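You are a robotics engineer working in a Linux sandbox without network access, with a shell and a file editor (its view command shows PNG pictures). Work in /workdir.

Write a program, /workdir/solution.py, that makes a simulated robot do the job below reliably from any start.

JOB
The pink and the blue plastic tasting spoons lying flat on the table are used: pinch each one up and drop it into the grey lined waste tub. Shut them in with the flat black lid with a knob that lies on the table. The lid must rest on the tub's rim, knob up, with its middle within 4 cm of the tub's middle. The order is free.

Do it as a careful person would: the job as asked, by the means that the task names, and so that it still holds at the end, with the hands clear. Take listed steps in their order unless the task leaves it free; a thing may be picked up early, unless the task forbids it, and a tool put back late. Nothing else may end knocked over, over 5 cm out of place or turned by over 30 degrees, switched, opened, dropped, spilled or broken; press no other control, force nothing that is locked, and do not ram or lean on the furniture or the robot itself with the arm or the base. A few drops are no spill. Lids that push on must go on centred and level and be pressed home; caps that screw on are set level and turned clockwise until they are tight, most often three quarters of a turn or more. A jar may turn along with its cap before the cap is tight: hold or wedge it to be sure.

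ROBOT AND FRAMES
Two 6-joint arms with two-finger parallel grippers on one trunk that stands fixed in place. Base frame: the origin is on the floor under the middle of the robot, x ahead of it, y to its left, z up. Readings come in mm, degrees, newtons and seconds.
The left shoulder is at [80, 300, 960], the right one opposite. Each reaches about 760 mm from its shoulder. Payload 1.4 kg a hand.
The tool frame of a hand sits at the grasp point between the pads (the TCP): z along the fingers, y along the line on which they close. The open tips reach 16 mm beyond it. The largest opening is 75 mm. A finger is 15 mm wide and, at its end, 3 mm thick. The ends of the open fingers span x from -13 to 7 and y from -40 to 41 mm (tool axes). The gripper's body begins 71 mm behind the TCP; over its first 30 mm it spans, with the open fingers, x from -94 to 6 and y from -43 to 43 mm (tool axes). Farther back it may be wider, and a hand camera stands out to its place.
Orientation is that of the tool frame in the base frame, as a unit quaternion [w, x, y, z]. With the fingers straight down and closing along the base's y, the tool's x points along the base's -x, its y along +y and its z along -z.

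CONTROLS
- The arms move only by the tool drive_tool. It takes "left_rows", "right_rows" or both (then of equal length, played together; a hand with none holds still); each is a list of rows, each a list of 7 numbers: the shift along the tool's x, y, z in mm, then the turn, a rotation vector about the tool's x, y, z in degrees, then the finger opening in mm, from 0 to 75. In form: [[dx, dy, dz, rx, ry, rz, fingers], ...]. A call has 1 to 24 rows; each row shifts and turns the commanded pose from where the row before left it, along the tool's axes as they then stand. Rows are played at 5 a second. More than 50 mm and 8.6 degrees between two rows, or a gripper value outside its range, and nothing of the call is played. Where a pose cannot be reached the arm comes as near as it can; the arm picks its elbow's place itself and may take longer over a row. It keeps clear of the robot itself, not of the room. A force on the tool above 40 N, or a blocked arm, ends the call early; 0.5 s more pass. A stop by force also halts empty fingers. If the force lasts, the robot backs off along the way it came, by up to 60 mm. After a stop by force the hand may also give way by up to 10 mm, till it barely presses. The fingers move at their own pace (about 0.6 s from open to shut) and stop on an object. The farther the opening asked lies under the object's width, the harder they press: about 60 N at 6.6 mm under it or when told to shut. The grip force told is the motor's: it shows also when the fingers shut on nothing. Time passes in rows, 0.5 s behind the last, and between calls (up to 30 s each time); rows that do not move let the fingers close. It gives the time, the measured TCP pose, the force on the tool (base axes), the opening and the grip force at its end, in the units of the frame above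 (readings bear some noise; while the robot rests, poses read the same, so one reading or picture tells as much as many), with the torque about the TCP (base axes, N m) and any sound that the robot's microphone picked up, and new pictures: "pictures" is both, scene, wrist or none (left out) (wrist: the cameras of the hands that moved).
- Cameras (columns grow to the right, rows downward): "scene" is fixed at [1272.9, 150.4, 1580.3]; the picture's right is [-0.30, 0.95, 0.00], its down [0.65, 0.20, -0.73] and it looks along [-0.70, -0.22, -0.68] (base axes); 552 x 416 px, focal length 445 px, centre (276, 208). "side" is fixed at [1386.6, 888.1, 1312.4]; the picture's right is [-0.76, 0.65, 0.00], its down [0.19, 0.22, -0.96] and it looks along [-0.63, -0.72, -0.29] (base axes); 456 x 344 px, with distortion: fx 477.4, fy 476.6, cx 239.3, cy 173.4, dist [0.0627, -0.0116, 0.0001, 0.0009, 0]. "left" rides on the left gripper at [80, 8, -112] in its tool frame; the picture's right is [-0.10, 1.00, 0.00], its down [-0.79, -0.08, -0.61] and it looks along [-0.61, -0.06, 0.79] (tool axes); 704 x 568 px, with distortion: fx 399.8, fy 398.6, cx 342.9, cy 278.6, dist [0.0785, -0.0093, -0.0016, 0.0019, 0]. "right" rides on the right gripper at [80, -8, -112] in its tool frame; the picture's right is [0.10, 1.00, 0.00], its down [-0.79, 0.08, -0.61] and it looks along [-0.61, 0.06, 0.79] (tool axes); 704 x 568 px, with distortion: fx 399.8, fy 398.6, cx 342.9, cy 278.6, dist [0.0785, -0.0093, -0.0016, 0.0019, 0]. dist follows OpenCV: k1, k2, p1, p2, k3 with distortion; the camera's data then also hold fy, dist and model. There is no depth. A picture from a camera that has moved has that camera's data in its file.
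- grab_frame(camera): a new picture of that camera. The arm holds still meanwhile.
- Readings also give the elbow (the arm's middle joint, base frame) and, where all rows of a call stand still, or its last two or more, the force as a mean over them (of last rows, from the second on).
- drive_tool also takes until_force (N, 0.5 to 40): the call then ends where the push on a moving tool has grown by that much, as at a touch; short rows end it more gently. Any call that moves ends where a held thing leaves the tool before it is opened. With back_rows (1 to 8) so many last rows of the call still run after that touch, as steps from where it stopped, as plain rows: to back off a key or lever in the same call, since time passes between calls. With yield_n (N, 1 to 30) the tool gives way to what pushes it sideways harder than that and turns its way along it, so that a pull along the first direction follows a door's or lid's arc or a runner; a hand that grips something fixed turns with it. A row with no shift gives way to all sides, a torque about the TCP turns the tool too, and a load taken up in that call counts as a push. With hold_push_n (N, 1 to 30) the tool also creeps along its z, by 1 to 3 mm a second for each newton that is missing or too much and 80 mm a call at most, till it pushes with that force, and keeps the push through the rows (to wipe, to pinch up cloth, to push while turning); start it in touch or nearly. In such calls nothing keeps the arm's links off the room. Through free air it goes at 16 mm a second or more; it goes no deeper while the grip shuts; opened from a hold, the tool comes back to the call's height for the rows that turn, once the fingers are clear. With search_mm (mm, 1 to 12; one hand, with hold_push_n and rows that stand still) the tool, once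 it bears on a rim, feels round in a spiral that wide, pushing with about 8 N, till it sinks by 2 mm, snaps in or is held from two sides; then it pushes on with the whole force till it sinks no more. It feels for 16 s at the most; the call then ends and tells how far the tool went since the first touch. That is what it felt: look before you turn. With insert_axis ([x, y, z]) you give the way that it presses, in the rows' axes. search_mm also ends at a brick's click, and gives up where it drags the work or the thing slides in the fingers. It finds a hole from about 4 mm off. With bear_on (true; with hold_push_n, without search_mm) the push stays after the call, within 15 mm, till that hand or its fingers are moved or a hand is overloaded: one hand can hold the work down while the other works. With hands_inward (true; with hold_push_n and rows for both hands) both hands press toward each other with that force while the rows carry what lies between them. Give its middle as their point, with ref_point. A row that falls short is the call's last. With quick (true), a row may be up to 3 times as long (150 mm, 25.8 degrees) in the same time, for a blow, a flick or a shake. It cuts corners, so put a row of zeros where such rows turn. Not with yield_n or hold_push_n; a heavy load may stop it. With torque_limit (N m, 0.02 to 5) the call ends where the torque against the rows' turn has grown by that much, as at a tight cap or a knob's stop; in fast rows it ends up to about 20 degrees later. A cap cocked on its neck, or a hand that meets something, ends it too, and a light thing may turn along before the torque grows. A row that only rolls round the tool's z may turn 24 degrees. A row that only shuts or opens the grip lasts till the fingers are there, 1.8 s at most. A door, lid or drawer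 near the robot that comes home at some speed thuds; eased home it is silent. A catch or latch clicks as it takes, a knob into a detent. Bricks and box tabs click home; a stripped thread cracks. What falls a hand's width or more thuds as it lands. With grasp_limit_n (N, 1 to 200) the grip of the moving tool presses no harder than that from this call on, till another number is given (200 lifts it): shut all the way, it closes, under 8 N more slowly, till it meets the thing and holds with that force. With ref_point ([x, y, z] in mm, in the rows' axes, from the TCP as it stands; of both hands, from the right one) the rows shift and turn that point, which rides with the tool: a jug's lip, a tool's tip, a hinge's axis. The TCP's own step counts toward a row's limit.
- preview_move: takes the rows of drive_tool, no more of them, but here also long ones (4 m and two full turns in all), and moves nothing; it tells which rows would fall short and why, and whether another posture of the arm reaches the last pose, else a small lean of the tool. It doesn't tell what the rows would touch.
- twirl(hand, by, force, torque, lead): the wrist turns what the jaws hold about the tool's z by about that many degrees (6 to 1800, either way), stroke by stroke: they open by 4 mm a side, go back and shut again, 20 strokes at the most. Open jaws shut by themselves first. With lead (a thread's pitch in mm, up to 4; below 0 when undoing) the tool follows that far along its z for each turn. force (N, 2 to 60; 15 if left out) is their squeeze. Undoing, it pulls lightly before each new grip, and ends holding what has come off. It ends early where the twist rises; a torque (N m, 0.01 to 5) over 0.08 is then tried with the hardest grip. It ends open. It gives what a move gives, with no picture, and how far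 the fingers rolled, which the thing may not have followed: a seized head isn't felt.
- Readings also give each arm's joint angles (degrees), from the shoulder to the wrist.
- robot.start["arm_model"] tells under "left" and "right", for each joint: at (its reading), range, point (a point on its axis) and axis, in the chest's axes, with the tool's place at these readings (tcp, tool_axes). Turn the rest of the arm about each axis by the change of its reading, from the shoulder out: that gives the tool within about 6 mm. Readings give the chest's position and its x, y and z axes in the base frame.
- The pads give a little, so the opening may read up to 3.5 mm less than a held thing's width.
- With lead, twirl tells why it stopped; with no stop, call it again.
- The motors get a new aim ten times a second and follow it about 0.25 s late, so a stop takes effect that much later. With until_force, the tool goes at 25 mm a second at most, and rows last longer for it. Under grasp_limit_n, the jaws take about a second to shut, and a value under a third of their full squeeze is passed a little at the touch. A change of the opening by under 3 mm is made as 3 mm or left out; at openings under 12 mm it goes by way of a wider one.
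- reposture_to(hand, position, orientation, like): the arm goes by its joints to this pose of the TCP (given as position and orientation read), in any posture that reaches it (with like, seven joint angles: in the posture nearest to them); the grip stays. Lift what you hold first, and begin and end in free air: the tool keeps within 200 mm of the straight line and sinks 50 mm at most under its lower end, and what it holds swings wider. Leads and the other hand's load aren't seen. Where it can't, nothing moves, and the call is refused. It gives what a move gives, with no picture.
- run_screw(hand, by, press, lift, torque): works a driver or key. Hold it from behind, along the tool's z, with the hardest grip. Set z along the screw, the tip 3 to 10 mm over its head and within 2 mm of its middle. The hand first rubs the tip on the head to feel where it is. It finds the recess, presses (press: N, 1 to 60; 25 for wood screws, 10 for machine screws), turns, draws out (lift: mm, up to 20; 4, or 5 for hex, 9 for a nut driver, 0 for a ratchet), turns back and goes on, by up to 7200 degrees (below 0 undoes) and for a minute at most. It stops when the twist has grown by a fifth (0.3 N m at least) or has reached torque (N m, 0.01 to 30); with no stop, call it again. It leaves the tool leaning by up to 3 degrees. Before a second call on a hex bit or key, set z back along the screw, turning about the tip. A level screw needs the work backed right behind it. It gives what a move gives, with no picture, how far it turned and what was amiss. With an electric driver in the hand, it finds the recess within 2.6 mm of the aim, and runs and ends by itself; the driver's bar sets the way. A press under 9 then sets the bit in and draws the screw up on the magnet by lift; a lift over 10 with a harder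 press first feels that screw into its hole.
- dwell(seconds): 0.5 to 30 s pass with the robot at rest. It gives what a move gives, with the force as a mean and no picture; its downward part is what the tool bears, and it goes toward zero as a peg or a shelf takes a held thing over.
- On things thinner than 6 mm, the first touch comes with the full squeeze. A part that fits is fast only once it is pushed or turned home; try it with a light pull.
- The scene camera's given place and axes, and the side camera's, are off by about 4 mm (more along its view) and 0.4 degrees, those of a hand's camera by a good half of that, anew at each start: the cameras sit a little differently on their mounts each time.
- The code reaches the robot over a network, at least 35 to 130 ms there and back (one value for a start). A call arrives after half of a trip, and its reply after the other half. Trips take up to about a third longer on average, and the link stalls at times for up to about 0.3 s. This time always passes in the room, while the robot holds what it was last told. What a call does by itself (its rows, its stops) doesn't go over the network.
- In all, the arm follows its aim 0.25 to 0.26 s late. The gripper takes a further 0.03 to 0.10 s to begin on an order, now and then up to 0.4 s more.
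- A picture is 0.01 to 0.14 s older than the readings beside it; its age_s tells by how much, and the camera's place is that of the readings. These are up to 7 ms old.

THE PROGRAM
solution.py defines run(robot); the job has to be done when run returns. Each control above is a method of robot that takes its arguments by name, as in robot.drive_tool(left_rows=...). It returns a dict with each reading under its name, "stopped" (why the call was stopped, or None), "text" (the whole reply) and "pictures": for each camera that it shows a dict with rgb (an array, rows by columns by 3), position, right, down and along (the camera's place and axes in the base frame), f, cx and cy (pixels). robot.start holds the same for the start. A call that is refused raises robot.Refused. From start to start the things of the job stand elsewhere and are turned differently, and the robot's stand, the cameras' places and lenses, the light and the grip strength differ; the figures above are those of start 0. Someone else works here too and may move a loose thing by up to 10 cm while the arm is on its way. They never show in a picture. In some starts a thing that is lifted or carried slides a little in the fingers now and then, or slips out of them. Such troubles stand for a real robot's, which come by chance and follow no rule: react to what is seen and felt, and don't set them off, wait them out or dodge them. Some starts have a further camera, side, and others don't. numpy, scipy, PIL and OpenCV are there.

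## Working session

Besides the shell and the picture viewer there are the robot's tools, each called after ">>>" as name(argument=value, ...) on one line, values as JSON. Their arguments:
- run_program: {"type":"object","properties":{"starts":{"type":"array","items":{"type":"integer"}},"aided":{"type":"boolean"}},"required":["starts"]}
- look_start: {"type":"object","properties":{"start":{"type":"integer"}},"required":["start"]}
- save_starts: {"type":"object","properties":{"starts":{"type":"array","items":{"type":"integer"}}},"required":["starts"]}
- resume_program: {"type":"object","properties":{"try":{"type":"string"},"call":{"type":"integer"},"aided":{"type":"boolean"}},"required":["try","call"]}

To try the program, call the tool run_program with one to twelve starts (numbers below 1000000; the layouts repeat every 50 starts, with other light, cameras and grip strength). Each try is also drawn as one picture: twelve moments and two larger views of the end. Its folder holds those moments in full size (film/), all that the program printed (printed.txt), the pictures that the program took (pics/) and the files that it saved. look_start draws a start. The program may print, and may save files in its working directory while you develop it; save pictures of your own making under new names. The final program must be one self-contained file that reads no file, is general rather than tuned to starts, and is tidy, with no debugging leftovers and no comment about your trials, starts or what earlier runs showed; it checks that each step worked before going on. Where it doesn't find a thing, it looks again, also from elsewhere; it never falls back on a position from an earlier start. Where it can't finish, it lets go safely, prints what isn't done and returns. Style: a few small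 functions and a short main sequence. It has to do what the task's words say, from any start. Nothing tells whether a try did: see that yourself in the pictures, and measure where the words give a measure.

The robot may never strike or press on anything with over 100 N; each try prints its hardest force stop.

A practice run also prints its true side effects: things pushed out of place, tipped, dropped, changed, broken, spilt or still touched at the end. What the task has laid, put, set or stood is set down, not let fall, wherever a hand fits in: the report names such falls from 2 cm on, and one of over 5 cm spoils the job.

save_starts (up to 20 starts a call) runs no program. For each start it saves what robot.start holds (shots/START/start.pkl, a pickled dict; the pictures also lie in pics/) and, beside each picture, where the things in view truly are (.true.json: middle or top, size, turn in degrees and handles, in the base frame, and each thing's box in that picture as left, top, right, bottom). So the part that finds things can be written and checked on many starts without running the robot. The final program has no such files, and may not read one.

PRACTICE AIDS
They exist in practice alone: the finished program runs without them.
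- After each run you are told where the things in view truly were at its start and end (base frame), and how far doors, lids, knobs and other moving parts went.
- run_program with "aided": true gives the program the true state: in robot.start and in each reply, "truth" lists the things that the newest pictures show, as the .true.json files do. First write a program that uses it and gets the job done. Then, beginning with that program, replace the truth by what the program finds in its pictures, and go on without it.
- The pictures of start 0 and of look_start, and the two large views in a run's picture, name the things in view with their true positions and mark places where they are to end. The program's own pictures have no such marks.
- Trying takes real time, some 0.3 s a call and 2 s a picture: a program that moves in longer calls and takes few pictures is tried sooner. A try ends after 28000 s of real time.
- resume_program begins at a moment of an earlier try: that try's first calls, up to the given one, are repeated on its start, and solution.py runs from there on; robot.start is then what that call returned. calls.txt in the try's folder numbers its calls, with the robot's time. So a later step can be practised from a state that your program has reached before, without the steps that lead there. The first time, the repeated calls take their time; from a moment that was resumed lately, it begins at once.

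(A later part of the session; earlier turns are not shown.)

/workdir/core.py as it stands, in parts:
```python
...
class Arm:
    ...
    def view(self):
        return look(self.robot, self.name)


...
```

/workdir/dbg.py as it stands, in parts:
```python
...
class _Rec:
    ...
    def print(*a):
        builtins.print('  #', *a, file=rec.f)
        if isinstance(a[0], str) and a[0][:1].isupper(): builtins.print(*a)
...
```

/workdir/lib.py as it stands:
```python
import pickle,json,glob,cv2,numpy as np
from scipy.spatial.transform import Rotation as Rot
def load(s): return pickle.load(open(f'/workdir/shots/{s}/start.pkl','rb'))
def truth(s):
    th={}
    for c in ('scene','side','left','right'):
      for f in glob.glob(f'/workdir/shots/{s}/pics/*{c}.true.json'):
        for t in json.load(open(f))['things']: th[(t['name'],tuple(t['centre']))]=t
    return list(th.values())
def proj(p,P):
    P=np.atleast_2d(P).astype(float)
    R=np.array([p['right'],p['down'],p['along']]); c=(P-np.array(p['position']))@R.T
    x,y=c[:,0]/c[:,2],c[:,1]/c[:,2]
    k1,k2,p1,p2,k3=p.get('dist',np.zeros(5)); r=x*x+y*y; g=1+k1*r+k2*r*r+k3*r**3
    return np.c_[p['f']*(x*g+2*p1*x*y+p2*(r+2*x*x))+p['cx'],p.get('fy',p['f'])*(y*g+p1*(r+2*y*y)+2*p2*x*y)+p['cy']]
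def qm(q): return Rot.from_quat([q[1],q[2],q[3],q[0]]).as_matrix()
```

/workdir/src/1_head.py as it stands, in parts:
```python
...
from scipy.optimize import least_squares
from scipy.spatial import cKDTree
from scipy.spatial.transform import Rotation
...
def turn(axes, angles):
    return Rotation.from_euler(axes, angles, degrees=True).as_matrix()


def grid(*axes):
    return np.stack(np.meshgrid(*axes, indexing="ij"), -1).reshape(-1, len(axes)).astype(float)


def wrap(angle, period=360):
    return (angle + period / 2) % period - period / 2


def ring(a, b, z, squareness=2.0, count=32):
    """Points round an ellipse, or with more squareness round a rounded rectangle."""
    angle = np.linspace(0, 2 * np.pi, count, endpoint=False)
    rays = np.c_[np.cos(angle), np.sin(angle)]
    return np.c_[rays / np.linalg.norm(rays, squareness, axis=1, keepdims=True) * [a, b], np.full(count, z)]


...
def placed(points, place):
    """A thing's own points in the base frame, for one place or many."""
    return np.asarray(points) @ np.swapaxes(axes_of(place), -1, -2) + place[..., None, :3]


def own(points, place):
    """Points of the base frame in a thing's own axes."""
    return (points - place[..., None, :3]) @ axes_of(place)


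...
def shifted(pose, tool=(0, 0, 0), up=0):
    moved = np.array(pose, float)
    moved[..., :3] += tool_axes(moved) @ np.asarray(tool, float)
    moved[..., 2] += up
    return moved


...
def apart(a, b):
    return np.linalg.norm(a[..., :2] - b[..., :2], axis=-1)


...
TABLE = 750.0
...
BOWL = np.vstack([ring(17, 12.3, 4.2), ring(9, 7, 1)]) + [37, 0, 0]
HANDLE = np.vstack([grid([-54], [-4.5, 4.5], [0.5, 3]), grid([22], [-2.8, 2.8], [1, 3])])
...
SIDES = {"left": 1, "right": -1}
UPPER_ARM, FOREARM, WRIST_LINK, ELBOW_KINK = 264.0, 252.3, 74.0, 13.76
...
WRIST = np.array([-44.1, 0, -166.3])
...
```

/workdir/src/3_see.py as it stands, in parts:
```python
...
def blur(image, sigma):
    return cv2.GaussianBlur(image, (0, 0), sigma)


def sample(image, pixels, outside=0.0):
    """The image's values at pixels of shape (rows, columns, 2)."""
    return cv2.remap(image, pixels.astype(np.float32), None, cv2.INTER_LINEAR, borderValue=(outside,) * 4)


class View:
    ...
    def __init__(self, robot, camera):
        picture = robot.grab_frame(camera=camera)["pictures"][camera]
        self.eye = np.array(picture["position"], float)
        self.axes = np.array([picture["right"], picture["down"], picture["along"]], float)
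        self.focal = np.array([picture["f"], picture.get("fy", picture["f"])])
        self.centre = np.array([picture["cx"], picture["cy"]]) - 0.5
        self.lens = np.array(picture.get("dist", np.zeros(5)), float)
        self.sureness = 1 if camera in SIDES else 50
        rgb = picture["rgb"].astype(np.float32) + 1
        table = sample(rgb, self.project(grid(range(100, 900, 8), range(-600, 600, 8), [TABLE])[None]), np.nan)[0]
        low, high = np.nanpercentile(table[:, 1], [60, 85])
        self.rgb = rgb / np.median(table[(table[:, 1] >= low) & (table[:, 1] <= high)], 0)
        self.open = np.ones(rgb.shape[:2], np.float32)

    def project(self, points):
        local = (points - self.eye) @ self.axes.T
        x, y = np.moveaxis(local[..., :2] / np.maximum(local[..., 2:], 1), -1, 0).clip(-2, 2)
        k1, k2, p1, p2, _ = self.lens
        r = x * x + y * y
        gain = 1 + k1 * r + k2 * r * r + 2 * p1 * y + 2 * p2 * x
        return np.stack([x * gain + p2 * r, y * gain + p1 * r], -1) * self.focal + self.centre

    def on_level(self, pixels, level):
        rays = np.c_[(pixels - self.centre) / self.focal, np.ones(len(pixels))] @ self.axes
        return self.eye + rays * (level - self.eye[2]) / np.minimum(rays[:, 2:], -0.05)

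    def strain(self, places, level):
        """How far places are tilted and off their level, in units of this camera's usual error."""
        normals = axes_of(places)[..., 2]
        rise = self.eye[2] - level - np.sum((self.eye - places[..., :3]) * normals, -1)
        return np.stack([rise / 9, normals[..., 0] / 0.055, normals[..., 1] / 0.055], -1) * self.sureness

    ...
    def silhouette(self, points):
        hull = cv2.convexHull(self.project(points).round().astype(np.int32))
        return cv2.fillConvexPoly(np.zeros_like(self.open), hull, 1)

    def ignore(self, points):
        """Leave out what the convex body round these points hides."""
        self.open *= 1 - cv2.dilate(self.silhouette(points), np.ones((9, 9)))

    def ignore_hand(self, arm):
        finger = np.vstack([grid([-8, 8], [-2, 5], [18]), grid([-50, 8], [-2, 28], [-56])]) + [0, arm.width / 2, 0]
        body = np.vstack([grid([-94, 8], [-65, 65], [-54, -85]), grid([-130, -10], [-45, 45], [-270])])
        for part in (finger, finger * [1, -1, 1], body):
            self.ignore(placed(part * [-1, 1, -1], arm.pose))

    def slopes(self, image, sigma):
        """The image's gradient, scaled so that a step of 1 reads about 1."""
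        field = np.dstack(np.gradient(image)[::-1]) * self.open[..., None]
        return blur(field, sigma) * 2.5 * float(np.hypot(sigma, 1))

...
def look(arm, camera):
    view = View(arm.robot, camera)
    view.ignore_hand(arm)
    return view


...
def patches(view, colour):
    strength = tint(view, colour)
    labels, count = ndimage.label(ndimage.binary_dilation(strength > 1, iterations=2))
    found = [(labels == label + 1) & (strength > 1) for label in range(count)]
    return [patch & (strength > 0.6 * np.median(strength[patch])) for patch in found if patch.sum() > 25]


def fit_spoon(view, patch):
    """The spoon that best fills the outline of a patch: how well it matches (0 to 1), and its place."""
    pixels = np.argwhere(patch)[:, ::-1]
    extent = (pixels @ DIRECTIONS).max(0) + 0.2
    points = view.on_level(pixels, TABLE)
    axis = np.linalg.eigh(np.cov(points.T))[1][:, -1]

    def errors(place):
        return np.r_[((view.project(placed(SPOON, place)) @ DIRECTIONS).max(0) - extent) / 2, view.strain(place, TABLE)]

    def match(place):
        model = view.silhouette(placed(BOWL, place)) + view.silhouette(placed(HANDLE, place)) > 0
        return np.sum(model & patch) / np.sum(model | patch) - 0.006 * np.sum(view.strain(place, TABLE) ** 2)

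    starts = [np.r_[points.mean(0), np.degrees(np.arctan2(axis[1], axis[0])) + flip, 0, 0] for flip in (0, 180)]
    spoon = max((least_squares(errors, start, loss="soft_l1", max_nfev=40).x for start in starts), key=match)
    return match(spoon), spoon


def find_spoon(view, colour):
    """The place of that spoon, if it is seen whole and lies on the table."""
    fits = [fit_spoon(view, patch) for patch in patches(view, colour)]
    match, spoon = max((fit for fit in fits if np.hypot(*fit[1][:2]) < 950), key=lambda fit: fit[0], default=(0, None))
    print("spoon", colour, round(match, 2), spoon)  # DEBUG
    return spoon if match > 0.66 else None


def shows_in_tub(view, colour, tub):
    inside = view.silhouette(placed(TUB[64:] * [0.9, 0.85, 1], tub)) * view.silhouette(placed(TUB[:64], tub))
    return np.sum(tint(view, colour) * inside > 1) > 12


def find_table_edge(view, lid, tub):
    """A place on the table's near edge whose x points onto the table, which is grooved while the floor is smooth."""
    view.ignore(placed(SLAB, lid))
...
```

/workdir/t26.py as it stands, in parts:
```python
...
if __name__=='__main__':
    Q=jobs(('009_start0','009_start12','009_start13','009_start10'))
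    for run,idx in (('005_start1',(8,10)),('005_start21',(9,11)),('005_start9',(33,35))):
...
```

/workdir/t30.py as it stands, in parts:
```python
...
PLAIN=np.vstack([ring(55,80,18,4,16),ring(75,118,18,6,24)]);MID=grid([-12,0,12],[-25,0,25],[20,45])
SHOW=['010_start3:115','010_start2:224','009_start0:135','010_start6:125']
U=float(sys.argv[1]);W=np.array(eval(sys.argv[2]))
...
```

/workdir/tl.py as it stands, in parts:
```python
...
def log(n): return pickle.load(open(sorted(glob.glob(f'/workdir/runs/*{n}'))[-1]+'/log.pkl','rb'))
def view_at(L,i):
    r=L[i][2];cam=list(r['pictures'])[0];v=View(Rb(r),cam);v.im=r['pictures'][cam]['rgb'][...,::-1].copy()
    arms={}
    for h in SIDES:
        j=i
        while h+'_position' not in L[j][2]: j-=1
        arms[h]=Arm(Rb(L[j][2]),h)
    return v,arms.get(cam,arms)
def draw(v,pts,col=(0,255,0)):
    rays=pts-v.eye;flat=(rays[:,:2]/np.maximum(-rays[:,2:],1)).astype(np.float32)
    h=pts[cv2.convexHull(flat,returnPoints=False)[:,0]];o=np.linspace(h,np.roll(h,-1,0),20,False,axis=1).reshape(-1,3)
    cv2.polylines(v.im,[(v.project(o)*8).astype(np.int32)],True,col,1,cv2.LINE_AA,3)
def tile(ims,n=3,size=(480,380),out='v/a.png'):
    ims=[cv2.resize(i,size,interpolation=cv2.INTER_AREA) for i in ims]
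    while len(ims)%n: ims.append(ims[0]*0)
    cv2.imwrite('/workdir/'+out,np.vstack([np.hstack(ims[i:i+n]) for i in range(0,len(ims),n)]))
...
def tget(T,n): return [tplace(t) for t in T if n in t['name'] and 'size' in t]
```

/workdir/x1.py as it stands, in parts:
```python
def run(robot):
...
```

```bash
cd /workdir && cat > ed.py <<'E'
def sub(f,a,b):
    s=open(f).read();assert s.count(a)==1,(f,a,s.count(a));open(f,'w').write(s.replace(a,b))
def between(f,a,b,new):
    s=open(f).read();i=s.index(a);j=s.index(b,i) if b else len(s);open(f,'w').write(s[:i]+new+s[j:])
H,A,S,P,T=[f'/workdir/src/{n}.py' for n in ('1_head','2_arm','3_see','4_plan','5_steps')]
E
python3 - <<'E'
from ed import *
sub(H,'import cKDTree','import ConvexHull, cKDTree')
between(S,'    def ignore_hand(self','    def slopes','''    def ignore_arm(self, arm):
        finger = np.vstack([grid([-8, 8], [-2, 5], [18]), grid([-50, 8], [-2, 28], [-56])]) + [0, arm.width / 2, 0]
        body = np.vstack([grid([-94, 8], [-65, 65], [-54, -85]), grid([-130, -10], [-45, 45], [-270])])
        for part in (finger, finger * [1, -1, 1], body):
            self.ignore(placed(part * [-1, 1, -1], arm.pose))
        if self.fixed:
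            for joint in (arm.base, shifted(arm.pose, WRIST - [0, 0, WRIST_LINK])[:3]):
                self.ignore(np.vstack([end + grid(*[[-45, 45]] * 3) for end in (joint, arm.reply[arm.name + "_elbow"])]))

    def ignore_unchanged(self, earlier):
        """Leave out what an earlier view of the same camera showed alike."""
        if earlier and np.allclose(self.eye, earlier.eye, atol=1):
            change = blur(abs(blur(np.log((self.rgb + 0.1) / (earlier.rgb + 0.1)), 1)).max(2), 1)
            self.open *= ndimage.binary_dilation((change > 0.12) | (earlier.open == 0), iterations=2)

''')
sub(S,'self.sureness = 1 if camera in SIDES else 50','self.fixed = camera not in SIDES')
sub(S,'* self.sureness','* (50 if self.fixed else 1)')
sub(S,'view.ignore_hand(arm)','view.ignore_arm(arm)')
between(S,'def fit_spoon(','def shows_in_tub','''def fit_spoon(view, patch):
    """The spoon that best follows the free outline of a patch: its match (0 to 1), the share in view, and its place."""
    free = cv2.erode(view.open, np.ones((5, 5)), borderValue=0) > 0
    outline = np.argwhere(patch & ~ndimage.binary_erosion(patch) & free)[:, ::-1]
    points = view.on_level(np.argwhere(patch)[:, ::-1], TABLE)
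    axis = np.linalg.eigh(np.cov(points.T))[1][:, -1]

    def errors(place):
        sides = [ConvexHull(view.project(placed(part, place)), qhull_options="QJ").equations for part in (BOWL, HANDLE)]
        off = np.min([(outline @ side[:, :2].T + side[:, 2]).max(1) for side in sides], 0) + 0.5
        return np.r_[np.arcsinh(off) * np.sqrt(60 / (len(outline) + 1)), view.strain(place, TABLE)]

    def rated(place):
        model = view.silhouette(placed(BOWL, place)) + view.silhouette(placed(HANDLE, place)) > 0
        match = np.sum(model & patch & free) / (np.sum((model | patch) & free) + 1)
        share = sample(view.open, view.project(placed(grid(range(-50, 51, 5), [0], [2]), place))[None]).mean()
        return match - 0.006 * np.sum(view.strain(place, TABLE) ** 2), share, place

    along = (points - points.mean(0)) @ axis
    starts = [np.r_[points.mean(0) + shift * axis, np.degrees(np.arctan2(axis[1], axis[0])) + flip, 0, 0]
              for shift in (along.min() + 52, along.max() - 52) for flip in (0, 180)]
    return max((rated(least_squares(errors, start, max_nfev=25).x) for start in starts), key=lambda fit: fit[0])


def find_spoon(view, colour, least_share=0.9):
    """The place of that spoon, if enough of it is seen and it lies on the table."""
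    fits = [fit_spoon(view, patch) for patch in patches(view, colour)]
    fits = [fit for fit in fits if fit[1] > least_share and np.hypot(*fit[2][:2]) < 950]
    match, _, spoon = max(fits, key=lambda fit: fit[0], default=(0, 0, None))
    print("spoon", colour, round(match, 2), spoon)  # DEBUG
    return spoon if match > 0.66 else None


''')
sub(S,'return [patch & (strength > 0.6 * np.median(strength[patch])) for patch in found if patch.sum() > 25]',
 'found = [patch & (strength > 0.6 * np.median(strength[patch])) for patch in found if patch.sum() > 25]\n    return [ndimage.binary_fill_holes(patch) for patch in found]')
E
cat > t35.py <<'E'
from tl import *
import tl,multiprocessing as mp
tl.print=lambda *a:None
def job(run):
    L=log(run);t=open(f'/workdir/runs/{run}/trace.txt').read().split('\n');out=[];n={}
    for j,l in enumerate(t):
        if '# spoon' in l and t[j-1].split()[-1] in SIDES:
            i=int(t[j-1].split()[0]);col=l.split()[2];n[col]=n.get(col,0)+1
            if n[col]>4 or 'None' in l: continue
            old=np.array(l[l.index('[')+1:l.index(']')].split(),float)
            v,a=view_at(L,i);v.ignore_arm(a);t0=time.time();c,sh,f=max((fit_spoon(v,p) for p in patches(v,col)),key=lambda x:x[0])
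            T=tget(L[i][2]['truth'],'spoon')
            if not T: continue
            tr=min(T,key=lambda t:apart(t,f));E=lambda f:np.r_[(f-tr)[:3]@turn('Z',tr[3]),wrap(f-tr)[3:]].round().astype(int)
            out.append(f'{run[9:]}:{i}{col[0]} {l.split()[3]} {E(old)} -> {c:.2f} {sh:.1f} {E(f)} {time.time()-t0:.0f}s'.replace('  ',' ').replace('  ',' '))
    return out
cv2.setNumThreads(1)
for o in mp.Pool(2).map(job,[f'010_start{s}' for s in (10,3,4,6,7,14)]): print('\n'.join(o))
E
time python3 t35.py
```

```text
10:13p 0.78 [ 2 5 -26 2 2 -4] -> 0.76 1.0 [-23 5 -12 1 -1 -7] 0s
10:16p 0.75 [ 7 5 -23 2 3 -5] -> 0.75 1.0 [-13 5 -14 1 0 -7] 0s
10:41b 0.95 [ -1 2 -15 0 1 3] -> 0.95 1.0 [ 1 2 -13 0 3 3] 0s
10:43b 0.66 [-13 1 -12 2 20 3] -> 0.96 1.0 [-3 -2 -6 1 5 4] 1s
10:51b 0.96 [ 2 5 -6 0 2 4] -> 0.95 1.0 [ 4 5 -4 0 2 5] 0s
10:55b 0.95 [ 1 -1 -4 0 2 5] -> 0.95 1.0 [ 1 -1 -3 0 4 5] 0s
3:12p 0.94 [5 2 3 1 0 0] -> 0.90 1.0 [ 0 2 11 1 0 -4] 0s
3:14p 0.95 [4 2 2 0 0 1] -> 0.92 1.0 [ 0 3 9 0 2 -3] 0s
3:33p 0.93 [5 2 3 1 0 0] -> 0.91 1.0 [ 0 2 12 1 0 -4] 0s
3:35p 0.94 [5 2 1 0 0 1] -> 0.92 1.0 [ 1 2 9 0 2 -4] 0s
3:62b 0.96 [-2 2 8 -1 1 -1] -> 0.95 1.0 [ 0 2 9 0 2 -1] 1s
3:64b 0.97 [-2 -1 7 0 2 -1] -> 0.96 1.0 [-1 -1 8 0 2 -1] 1s
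4:12p 0.89 [-4 1 0 -6 -1 2] -> 0.83 1.0 [-7 1 15 -5 -3 -7] 0s
4:14p 0.83 [ 3 0 -11 -5 0 -2] -> 0.77 1.0 [-7 0 13 -6 -3 -7] 0s
4:43b 0.95 [-4 -3 -3 -5 0 0] -> 0.94 0.9 [-5 -2 0 -6 4 -3] 1s
4:45b 0.5 [ -4 -3 -11 0 20 8] -> 0.93 0.8 [-5 -4 3 -6 1 -6] 1s
4:54b 0.87 [-4 -3 -4 -5 1 1] -> 0.93 0.8 [-5 -3 1 -6 3 -4] 1s
4:57b 0.13 [ 181 -272 -190 -15 6 -25] -> 0.92 0.7 [-6 -3 2 -6 1 -6] 1s
6:14p 0.9 [ 6 2 3 1 -1 6] -> 0.90 1.0 [ 7 3 15 1 4 -4] 0s
6:16p 0.93 [ 6 3 5 1 -2 5] -> 0.88 1.0 [ 6 3 16 0 1 -7] 0s
6:50b 0.93 [2 1 0 2 0 0] -> 0.94 1.0 [-1 1 3 2 0 -1] 0s
6:52b 0.43 [ 21 -12 -26 -4 0 -1] -> 0.96 0.5 [ 2 7 6 3 -1 1] 0s
6:61b 0.95 [ 3 -3 2 2 0 0] -> 0.93 1.0 [-7 -2 9 2 0 -3] 1s
6:63b 0.94 [ 3 -1 1 2 0 0] -> 0.93 1.0 [-7 -1 8 2 -2 -2] 0s
7:12p 0.39 [ -17 0 -23 -175 -16 -10] -> 0.92 0.8 [1 0 8 1 5 3] 0s
7:20p 0.49 [ -16 0 -19 -179 6 -10] -> 0.87 0.8 [ 2 0 19 0 0 -4] 0s
7:28p 0.38 [ -17 1 -23 -175 -16 -10] -> 0.94 0.8 [2 0 9 0 0 4] 0s
7:36p 0.48 [ -15 1 -18 -180 6 -10] -> 0.87 0.8 [ 3 0 20 0 0 -4] 0s
7:79b 0.51 [-4 0 13 -1 -4 16] -> 0.91 0.9 [ 2 0 15 0 0 -4] 0s
7:87b 0.63 [-4 0 11 0 -2 13] -> 0.92 0.9 [ 1 0 14 0 0 -4] 0s
7:95b 0.54 [-3 0 13 0 -2 15] -> 0.90 0.9 [ 2 0 14 0 -4 -4] 0s
7:104b 0.53 [-3 0 14 0 -2 15] -> 0.92 0.9 [ 1 0 14 0 0 -4] 0s
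14:13p 0.96 [-5 2 6 0 0 0] -> 0.95 1.0 [-3 2 8 0 0 0] 0s
14:15p 0.97 [-5 2 6 0 0 0] -> 0.96 1.0 [-4 2 7 0 -1 0] 0s
14:42b 0.94 [ 0 -3 1 -1 0 0] -> 0.92 1.0 [-4 -2 9 -1 0 -4] 0s
14:44b 0.95 [ 1 -1 0 -1 0 0] -> 0.93 1.0 [-3 -1 8 -1 0 -4] 0s
real	0m8.319s
user	0m15.211s
sys	0m0.490s
```

```bash
cd /workdir && cat > t36.py <<'E'
from tl import *
import tl
from scipy.sparse import lil_matrix
V=[]
for run in [f'010_start{s}' for s in (2,3,4,6,7,11,14,10)]+['009_start0','009_start12','009_start13']:
    L=log(run);t=open(f'/workdir/runs/{run}/trace.txt').read().split('\n');n={}
    for j,l in enumerate(t):
        if '# spoon' in l and t[j-1].split()[-1] in SIDES:
            i=int(t[j-1].split()[0]);col=l.split()[2];T=tget(L[i][2]['truth'],'spoon')
            if 'None' in l or not T: continue
            n[col]=n.get(col,0)+1
            if n[col]>2: continue
            v,a=view_at(L,i);v.ignore_arm(a);(c,sh,f),p=max(((fit_spoon(v,p),p) for p in patches(v,col)),key=lambda x:x[0][0])
            tr=min(T,key=lambda t:apart(t,f))
            if c<.7 or apart(tr,f)>40: continue
            free = cv2.erode(v.open, np.ones((5, 5)), borderValue=0) > 0
            o=np.argwhere(p & ~ndimage.binary_erosion(p) & free)[:, ::-1];o=o[np.linspace(0,len(o)-1,120).astype(int)]
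            V.append((v,o,f,tr,col,f'{run[9:]}:{i}'))
def model(q):
    return (np.vstack([ring(q[0],q[1],q[2])+[q[3],0,0],ring(9,7,1)+[37,0,0]]),np.vstack([grid([q[4]],[-q[5],q[5]],[0.5,q[6]]),grid([22],[-q[7],q[7]],[1,q[8]])]))
q0=np.array([17,12.3,4.2,37,-54,4.5,3,2.8,3,.5,.5])
def res(x):
    q=x[:11];M=model(q);R=[]
    for (v,o,f,tr,col,_),pl in zip(V,x[11:].reshape(-1,6)):
        sides=[ConvexHull(v.project(placed(m,pl))).equations for m in M]
        off=np.min([(o@s[:,:2].T+s[:,2]).max(1) for s in sides],0)+q[9+(col=='blue')]
        R.append(np.r_[np.arcsinh(off)*.7,v.strain(pl,750),(own(v.eye,pl)-own(v.eye,tr))[0,:2]/7])
    return np.concatenate(R)
Sp=lil_matrix((125*len(V),11+6*len(V)));Sp[:,:11]=1
for k in range(len(V)): Sp[125*k:125*k+125,11+6*k:17+6*k]=1
x0=np.r_[q0,np.ravel([v[2] for v in V])];r=least_squares(res,x0,jac_sparsity=Sp,max_nfev=60,x_scale='jac')
print(len(V),(res(x0)**2).sum()/len(V),2*r.cost/len(V),r.x[:11].round(2).tolist())
E=np.array([np.r_[(f-v[3])[:3]@turn('Z',v[3][3]),wrap(f-v[3])[3:]] for v,f in zip(V,r.x[11:].reshape(-1,6))]);print(E.mean(0),E.std(0))
print(' '.join(f'{v[5]}{v[4][0]}'+str(e[[0,2,4,5]].round().astype(int).tolist()).replace(' ','') for v,e in zip(V,E)))
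ims=[]
for v,f in list(zip(V,r.x[11:].reshape(-1,6)))[1::6][:6]:
    c=v[0].project(f[None,:3])[0]
    for m in model(r.x): draw(v[0],placed(m,f))
    ims.append(cv2.resize(cv2.getRectSubPix(v[0].im,(130,280),(float(c[0]),float(c[1]-15))),(260,560),interpolation=cv2.INTER_CUBIC))
tile(ims,6,(260,560))
E
time python3 t36.py
```

```text
44 36.43992719289954 18.922045168331252 [16.46, 12.07, 4.7, 36.13, -54.07, 4.54, 2.47, 2.65, 2.84, -0.79, -0.41]
[-0.4  0.6  0.1  0.5  0.3 -0.5] [4.3 4.3 6.4 2.9 1.8 2.1]
2:12p[0,-2,-1,-1] 2:14p[-7,-5,-1,-1] 2:51b[2,10,3,-1] 2:53b[4,10,3,-1] 3:12p[5,1,0,1] 3:14p[5,0,0,2] 3:62b[-2,8,2,-2] 3:64b[-1,7,2,-2] 4:12p[-4,1,0,-1] 4:14p[-3,2,0,-1] 4:43b[-5,0,1,-1] 4:45b[-4,-1,0,-1] 6:14p[9,5,0,2] 6:16p[8,5,0,2] 6:50b[5,-3,-1,1] 6:52b[7,-2,0,0] 7:12p[0,0,0,-1] 7:20p[1,2,0,0] 7:79b[1,6,0,1] 7:87b[0,6,0,1] 11:13p[2,5,0,0] 11:15p[3,4,0,1] 11:43b[-4,-5,-3,-3] 11:45b[-5,-4,-3,-4] 14:13p[-6,5,0,-1] 14:15p[-5,6,0,-1] 14:42b[0,1,0,0] 14:44b[1,0,0,1] 10:13p[-6,-22,0,-6] 10:16p[0,-20,-1,-6] 10:41b[0,-14,3,2] 10:43b[-1,-6,4,3] 0:14p[-7,-1,-1,-1] 0:16p[-10,4,-2,-2] 0:51b[3,0,-1,1] 0:54b[1,0,0,1] 12:14p[0,5,4,-2] 12:16p[3,4,4,-1] 12:41b[-3,2,1,-3] 12:43b[-2,0,2,-3] 13:15p[-5,-2,-2,-1] 13:17p[-7,-1,-3,-2] 13:41b[5,-2,3,3] 13:44b[3,-1,2,4]
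real	0m23.399s
user	0m22.730s
sys	0m0.753s
```

View /workdir/v/a.png

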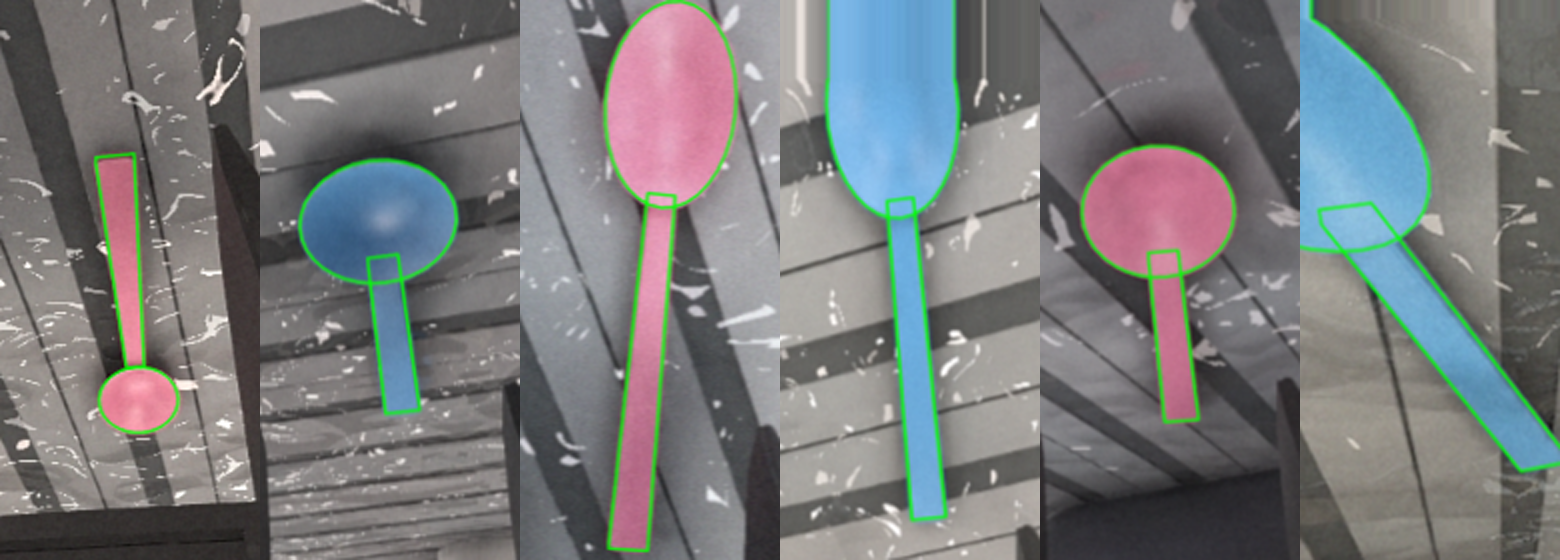

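```bash
cd /workdir && cat mk.sh && wc -l src/*.py && cat src/1_head.py src/2_arm.py
```

```text
cd /workdir
if [ "$1" = final ]; then cat src/*.py | grep -v '# DEBUG' > solution.py; else cat src/*.py dbg.py > solution.py; fi
python3 -m py_compile solution.py && wc -l solution.py
  137 src/1_head.py
  122 src/2_arm.py
  266 src/3_see.py
  113 src/4_plan.py
  210 src/5_steps.py
  848 total
"""Drop the pink and the blue spoon into the waste tub and set the lid on it.

Lengths are in mm and angles in degrees. A place (of a thing) or a pose (of a hand) is
(x, y, z, yaw, bank, lean): turned about z, then about its own x, then about its own -y.
A hand with all three angles at zero points straight down and closes along the base's y.
"""
from contextlib import suppress

import cv2
import numpy as np
from scipy import ndimage
from scipy.optimize import least_squares
from scipy.spatial import ConvexHull, cKDTree
from scipy.spatial.transform import Rotation


class Trouble(Exception):
    """A step did not work."""


def check(condition, complaint):
    if not condition:
        raise Trouble(complaint)


# ---------------------------------------------------------------- geometry

LEVEL = np.array([1, 1, 0, 0, 0, 0])


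def turn(axes, angles):
    return Rotation.from_euler(axes, angles, degrees=True).as_matrix()


def grid(*axes):
    return np.stack(np.meshgrid(*axes, indexing="ij"), -1).reshape(-1, len(axes)).astype(float)


def wrap(angle, period=360):
    return (angle + period / 2) % period - period / 2


def ring(a, b, z, squareness=2.0, count=32):
    """Points round an ellipse, or with more squareness round a rounded rectangle."""
    angle = np.linspace(0, 2 * np.pi, count, endpoint=False)
    rays = np.c_[np.cos(angle), np.sin(angle)]
    return np.c_[rays / np.linalg.norm(rays, squareness, axis=1, keepdims=True) * [a, b], np.full(count, z)]


def axes_of(place):
    return turn("ZXY", place[..., 3:] * [1, 1, -1])


def placed(points, place):
    """A thing's own points in the base frame, for one place or many."""
    return np.asarray(points) @ np.swapaxes(axes_of(place), -1, -2) + place[..., None, :3]


def own(points, place):
    """Points of the base frame in a thing's own axes."""
    return (points - place[..., None, :3]) @ axes_of(place)


def tool_axes(pose):
    return axes_of(pose) * [-1, 1, -1]


def as_pose(position, axes):
    angles = Rotation.from_matrix(axes * [-1, 1, -1]).as_euler("ZXY", degrees=True)
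    return np.concatenate([position, angles * [1, 1, -1]], -1)


def gripping(place, grip):
    """The hand's pose for a grip that is given in the axes of a thing at that place."""
    axes = axes_of(place)
    return as_pose(place[..., :3] + (axes @ grip[..., :3, None])[..., 0], axes @ tool_axes(grip))


def shifted(pose, tool=(0, 0, 0), up=0):
    moved = np.array(pose, float)
    moved[..., :3] += tool_axes(moved) @ np.asarray(tool, float)
    moved[..., 2] += up
    return moved


def at_height(pose, height):
    return shifted(pose, up=height - pose[..., 2])


def around(place, distance):
    steps = np.linspace(-distance, distance, 11)
    return place + grid(steps, steps, [0], [-12, 0, 12], [0], [0])


def apart(a, b):
    return np.linalg.norm(a[..., :2] - b[..., :2], axis=-1)


# ---------------------------------------------------------------- shapes

TABLE = 750.0
RIM = 109.0
CARRY_LEVEL = TABLE + RIM + 50
TUB = np.vstack([ring(107, 62, 0, 4.6), ring(122, 78, 50, 4.6), ring(127, 83, 103, 4.6)])
CUP = np.vstack([ring(r, r, z) for r, z in ((28, 20), (32, 45), (36, 71))])
SLAB = grid([-96, 96], [-144, 144], [1, 18])
KNOB = np.vstack([ring(16.2, 30, 19, 8), ring(16.2, 30, 42, 8), ring(13, 27, 47.5, 8)]) + [-14, 10, 0]
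KNOB_MIDDLE = np.array([-14, 10, 33])
KNOB_WIDTHS = np.array([32, 60])
BOWL = np.vstack([ring(17, 12.3, 4.2), ring(9, 7, 1)]) + [37, 0, 0]
HANDLE = np.vstack([grid([-54], [-4.5, 4.5], [0.5, 3]), grid([22], [-2.8, 2.8], [1, 3])])
SPOON = np.vstack([BOWL, HANDLE])

SIDES = {"left": 1, "right": -1}
UPPER_ARM, FOREARM, WRIST_LINK, ELBOW_KINK = 264.0, 252.3, 74.0, 13.76
JOINT_MIN = np.array([-110, -60, 24, -84, -84, -114])
JOINT_MAX = np.array([110, 114, 170, 84, 84, 114])
SHOULDER_PLATE = grid([110, 135, 160], np.arange(-430, 431, 10), [800, 830, 860])
TRAVEL_HEIGHT = 960

# In the tool's axes; the balls (x, y, z, radius) fill the hand, camera first.
WRIST = np.array([-44.1, 0, -166.3])
TIP = np.array([3.0, 0, 16])
BACK = np.array([0, 0, -32.0])
HAND_BALLS = np.vstack([
    [[86, 0, -120, 20], [50, 0, -118, 10], [15, 0, -116, 10], [-44, 0, -115, 32], [-44, 0, -170, 45]],
    grid([-8, -44, -80], [-32, 0, 32], [-72], [18]), grid([-8], [-28, 28], [-40], [15]), grid([-3], [-23, 23], [-15], [9])])


def gap(lids, tub):
    """The level distance from the tub's rim to a lid at each of these places."""
    return (abs(own(placed(ring(130, 84, 0, 4.6, 64), tub), lids * [1, 1, 1, 1, 0, 0])) - SLAB.max(0))[..., :2].max(2).min(1)


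def askew(lid, tub):
    return abs(wrap(lid[..., 3] - tub[3] - 90, 180))

# ---------------------------------------------------------------- arms

class Arm:
    """One arm. Its joints are soft, so each move is reckoned from the measured pose."""

    def __init__(self, robot, name):
        self.robot, self.name, self.reply = robot, name, robot.start
        self.opening, self.holding, self.taken_at = 75, None, None
        self.base = np.array([60.0, 300 * SIDES[name], 960])

    @property
    def pose(self):
        axes = Rotation.from_quat(np.roll(self.reply[self.name + "_orientation"], -1)).as_matrix()
        return as_pose(self.reply[self.name + "_position"], axes)

    @property
    def width(self):
        return self.reply[self.name + "_gripper_width"]

    def slack(self, poses, pull=0):
        """Degrees left to the nearest joint limit, with the hand drawn toward the shoulder by pull."""
        axes = tool_axes(poses)
        wrist = poses[:, :3] + axes @ WRIST - self.base
        swing = np.degrees(np.arctan2(wrist[:, 1], wrist[:, 0]))
        pitch, side, roll = Rotation.from_matrix(turn("Z", -swing) @ axes).as_euler("YXZ", degrees=True).T
        out = np.hypot(wrist[:, 0], wrist[:, 1]) - 20 - pull
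        span = wrist[:, 2] + 1j * out - WRIST_LINK * np.exp(1j * np.radians(pitch))
        bend = np.arccos(np.clip((abs(span) ** 2 - UPPER_ARM ** 2 - FOREARM ** 2) / (2 * UPPER_ARM * FOREARM), -1, 1))
        shoulder = np.angle(span / (UPPER_ARM + FOREARM * np.exp(1j * bend)), deg=True)
        elbow = np.degrees(bend) + ELBOW_KINK
        joints = np.stack(np.broadcast_arrays(swing, shoulder, elbow, pitch % 360 - shoulder - elbow, side, roll), -1)
        return np.minimum(joints - JOINT_MIN, JOINT_MAX - joints).min(-1)

    def within_reach(self, poses, slack=1):
        """The poses, drawn in or pushed out on their level as far as needed."""
        flat, pulls = poses.reshape(-1, 6), np.r_[np.arange(0, 17, 0.5) ** 2, -10, -25, -50]
        pull = pulls[np.argmax(np.minimum(self.slack(flat, pulls[:, None]), slack), 0)]
        outward = (shifted(flat, WRIST) - np.r_[self.base, 0, 0, 0]) * LEVEL
        return (flat - outward * (pull / np.linalg.norm(outward, axis=1))[:, None]).reshape(poses.shape)

    def arc(self, start, goal, shares):
        """Poses on the way round the shoulder, at these shares of it."""
        path = start + np.multiply.outer(shares, goal - start)
        first, last = ((pose[..., :2] - self.base[:2]) @ [1, 1j] for pose in (start, goal))
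        flat = first * np.exp(np.multiply.outer(shares, np.log(last / first)))
        path[..., :2] = self.base[:2] + np.stack([flat.real, flat.imag], -1)
        return path

    def drive(self, rows):
        rows = [[*map(float, row), float(self.opening)] for row in rows]
        self.reply = self.robot.drive_tool(**{self.name + "_rows": rows})
        if self.holding and self.width < 2:
            lost, self.holding = self.holding, None
            raise Trouble(f"the {lost} is not in the {self.name} hand")

    def grip(self, opening, thing=None):
        self.opening, self.holding, self.taken_at = opening, thing, self.pose
        self.drive(np.zeros((3, 6)))

    def head_for(self, goal, step=30, start=None):
        """One smooth stroke toward the goal, with rows of about step mm."""
        start = self.pose if start is None else start
        way = goal - start
        count = int(max(np.linalg.norm(way[:3]), 6 * np.linalg.norm(way[3:])) / step) + 3
        eased = np.sin(np.linspace(0, np.pi / 2, count + 1)[1:]) ** 2
        path = np.vstack([start, self.within_reach(self.arc(start, goal, eased))])
        axes = Rotation.from_matrix(tool_axes(path))
        back = axes[:-1].inv()
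        shifts, turns = back.apply(np.diff(path[:, :3], axis=0)), (back * axes[1:]).as_rotvec(degrees=True)
        parts = np.maximum(np.linalg.norm(shifts, axis=1) / 48, np.linalg.norm(turns, axis=1) / 8).astype(int) + 1
        self.drive(np.repeat(np.c_[shifts, turns] / parts[:, None], parts, 0)[:24])

    def move(self, goal, step=30, near=8):
        """Go as near to the goal as the arm reaches."""
        aim = self.within_reach(goal, 1 if near < 8 else 8)
        miss, stalls = np.inf, 0
        while True:
            before, miss = miss, max(abs(aim - self.pose)[:3].max(), 1.5 * abs(wrap(aim - self.pose))[3:].max())
            stalls += miss > before - 3
            if miss < near or stalls > 2:
                break
            self.head_for(aim, step)
        check(miss < 20, f"the {self.name} arm did not get to its goal")

    def touch_down(self, drop):
        """Sink by about drop, and on until the hand sinks no more."""
        self.head_for(shifted(self.pose, up=-drop), 6)
        for _ in range(50):
            height = self.pose[2]
            self.head_for(shifted(self.pose, up=-5), 3)
            if height - self.pose[2] < 1.5:
                return
        raise Trouble(f"the {self.name} hand met nothing on its way down")

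    def rise(self):
        if self.pose[2] < TRAVEL_HEIGHT - 15:
            self.move(at_height(self.pose, TRAVEL_HEIGHT), near=15)

    def go_over(self, goal):
        self.rise()
        self.move(at_height(goal, max(goal[2], TRAVEL_HEIGHT)), near=12)

    def swing_to(self, bearing, reach, height, lean):
        """Hold the hand out from the shoulder; the bearing counts outward."""
        yaw = bearing * SIDES[self.name]
        self.go_over(np.r_[self.base[:2] + reach * turn("Z", yaw)[:2, 0], height, yaw, 0, lean])

    def let_go(self):
        """Set down whatever is held, right here."""
        if self.holding:
            self.touch_down(5)
            self.grip(min(75, self.width + 40))

    def park(self):
        """Put back whatever is held, and get out of the cameras' way."""
        if self.holding and apart(self.pose, self.taken_at) > 70:
            self.go_over(self.taken_at)
        self.let_go()
        if self.pose[2] < TRAVEL_HEIGHT - 30:
            self.move(shifted(self.pose, BACK, 20), 10, near=15)
        self.swing_to(46, 360, TRAVEL_HEIGHT, 10)
```

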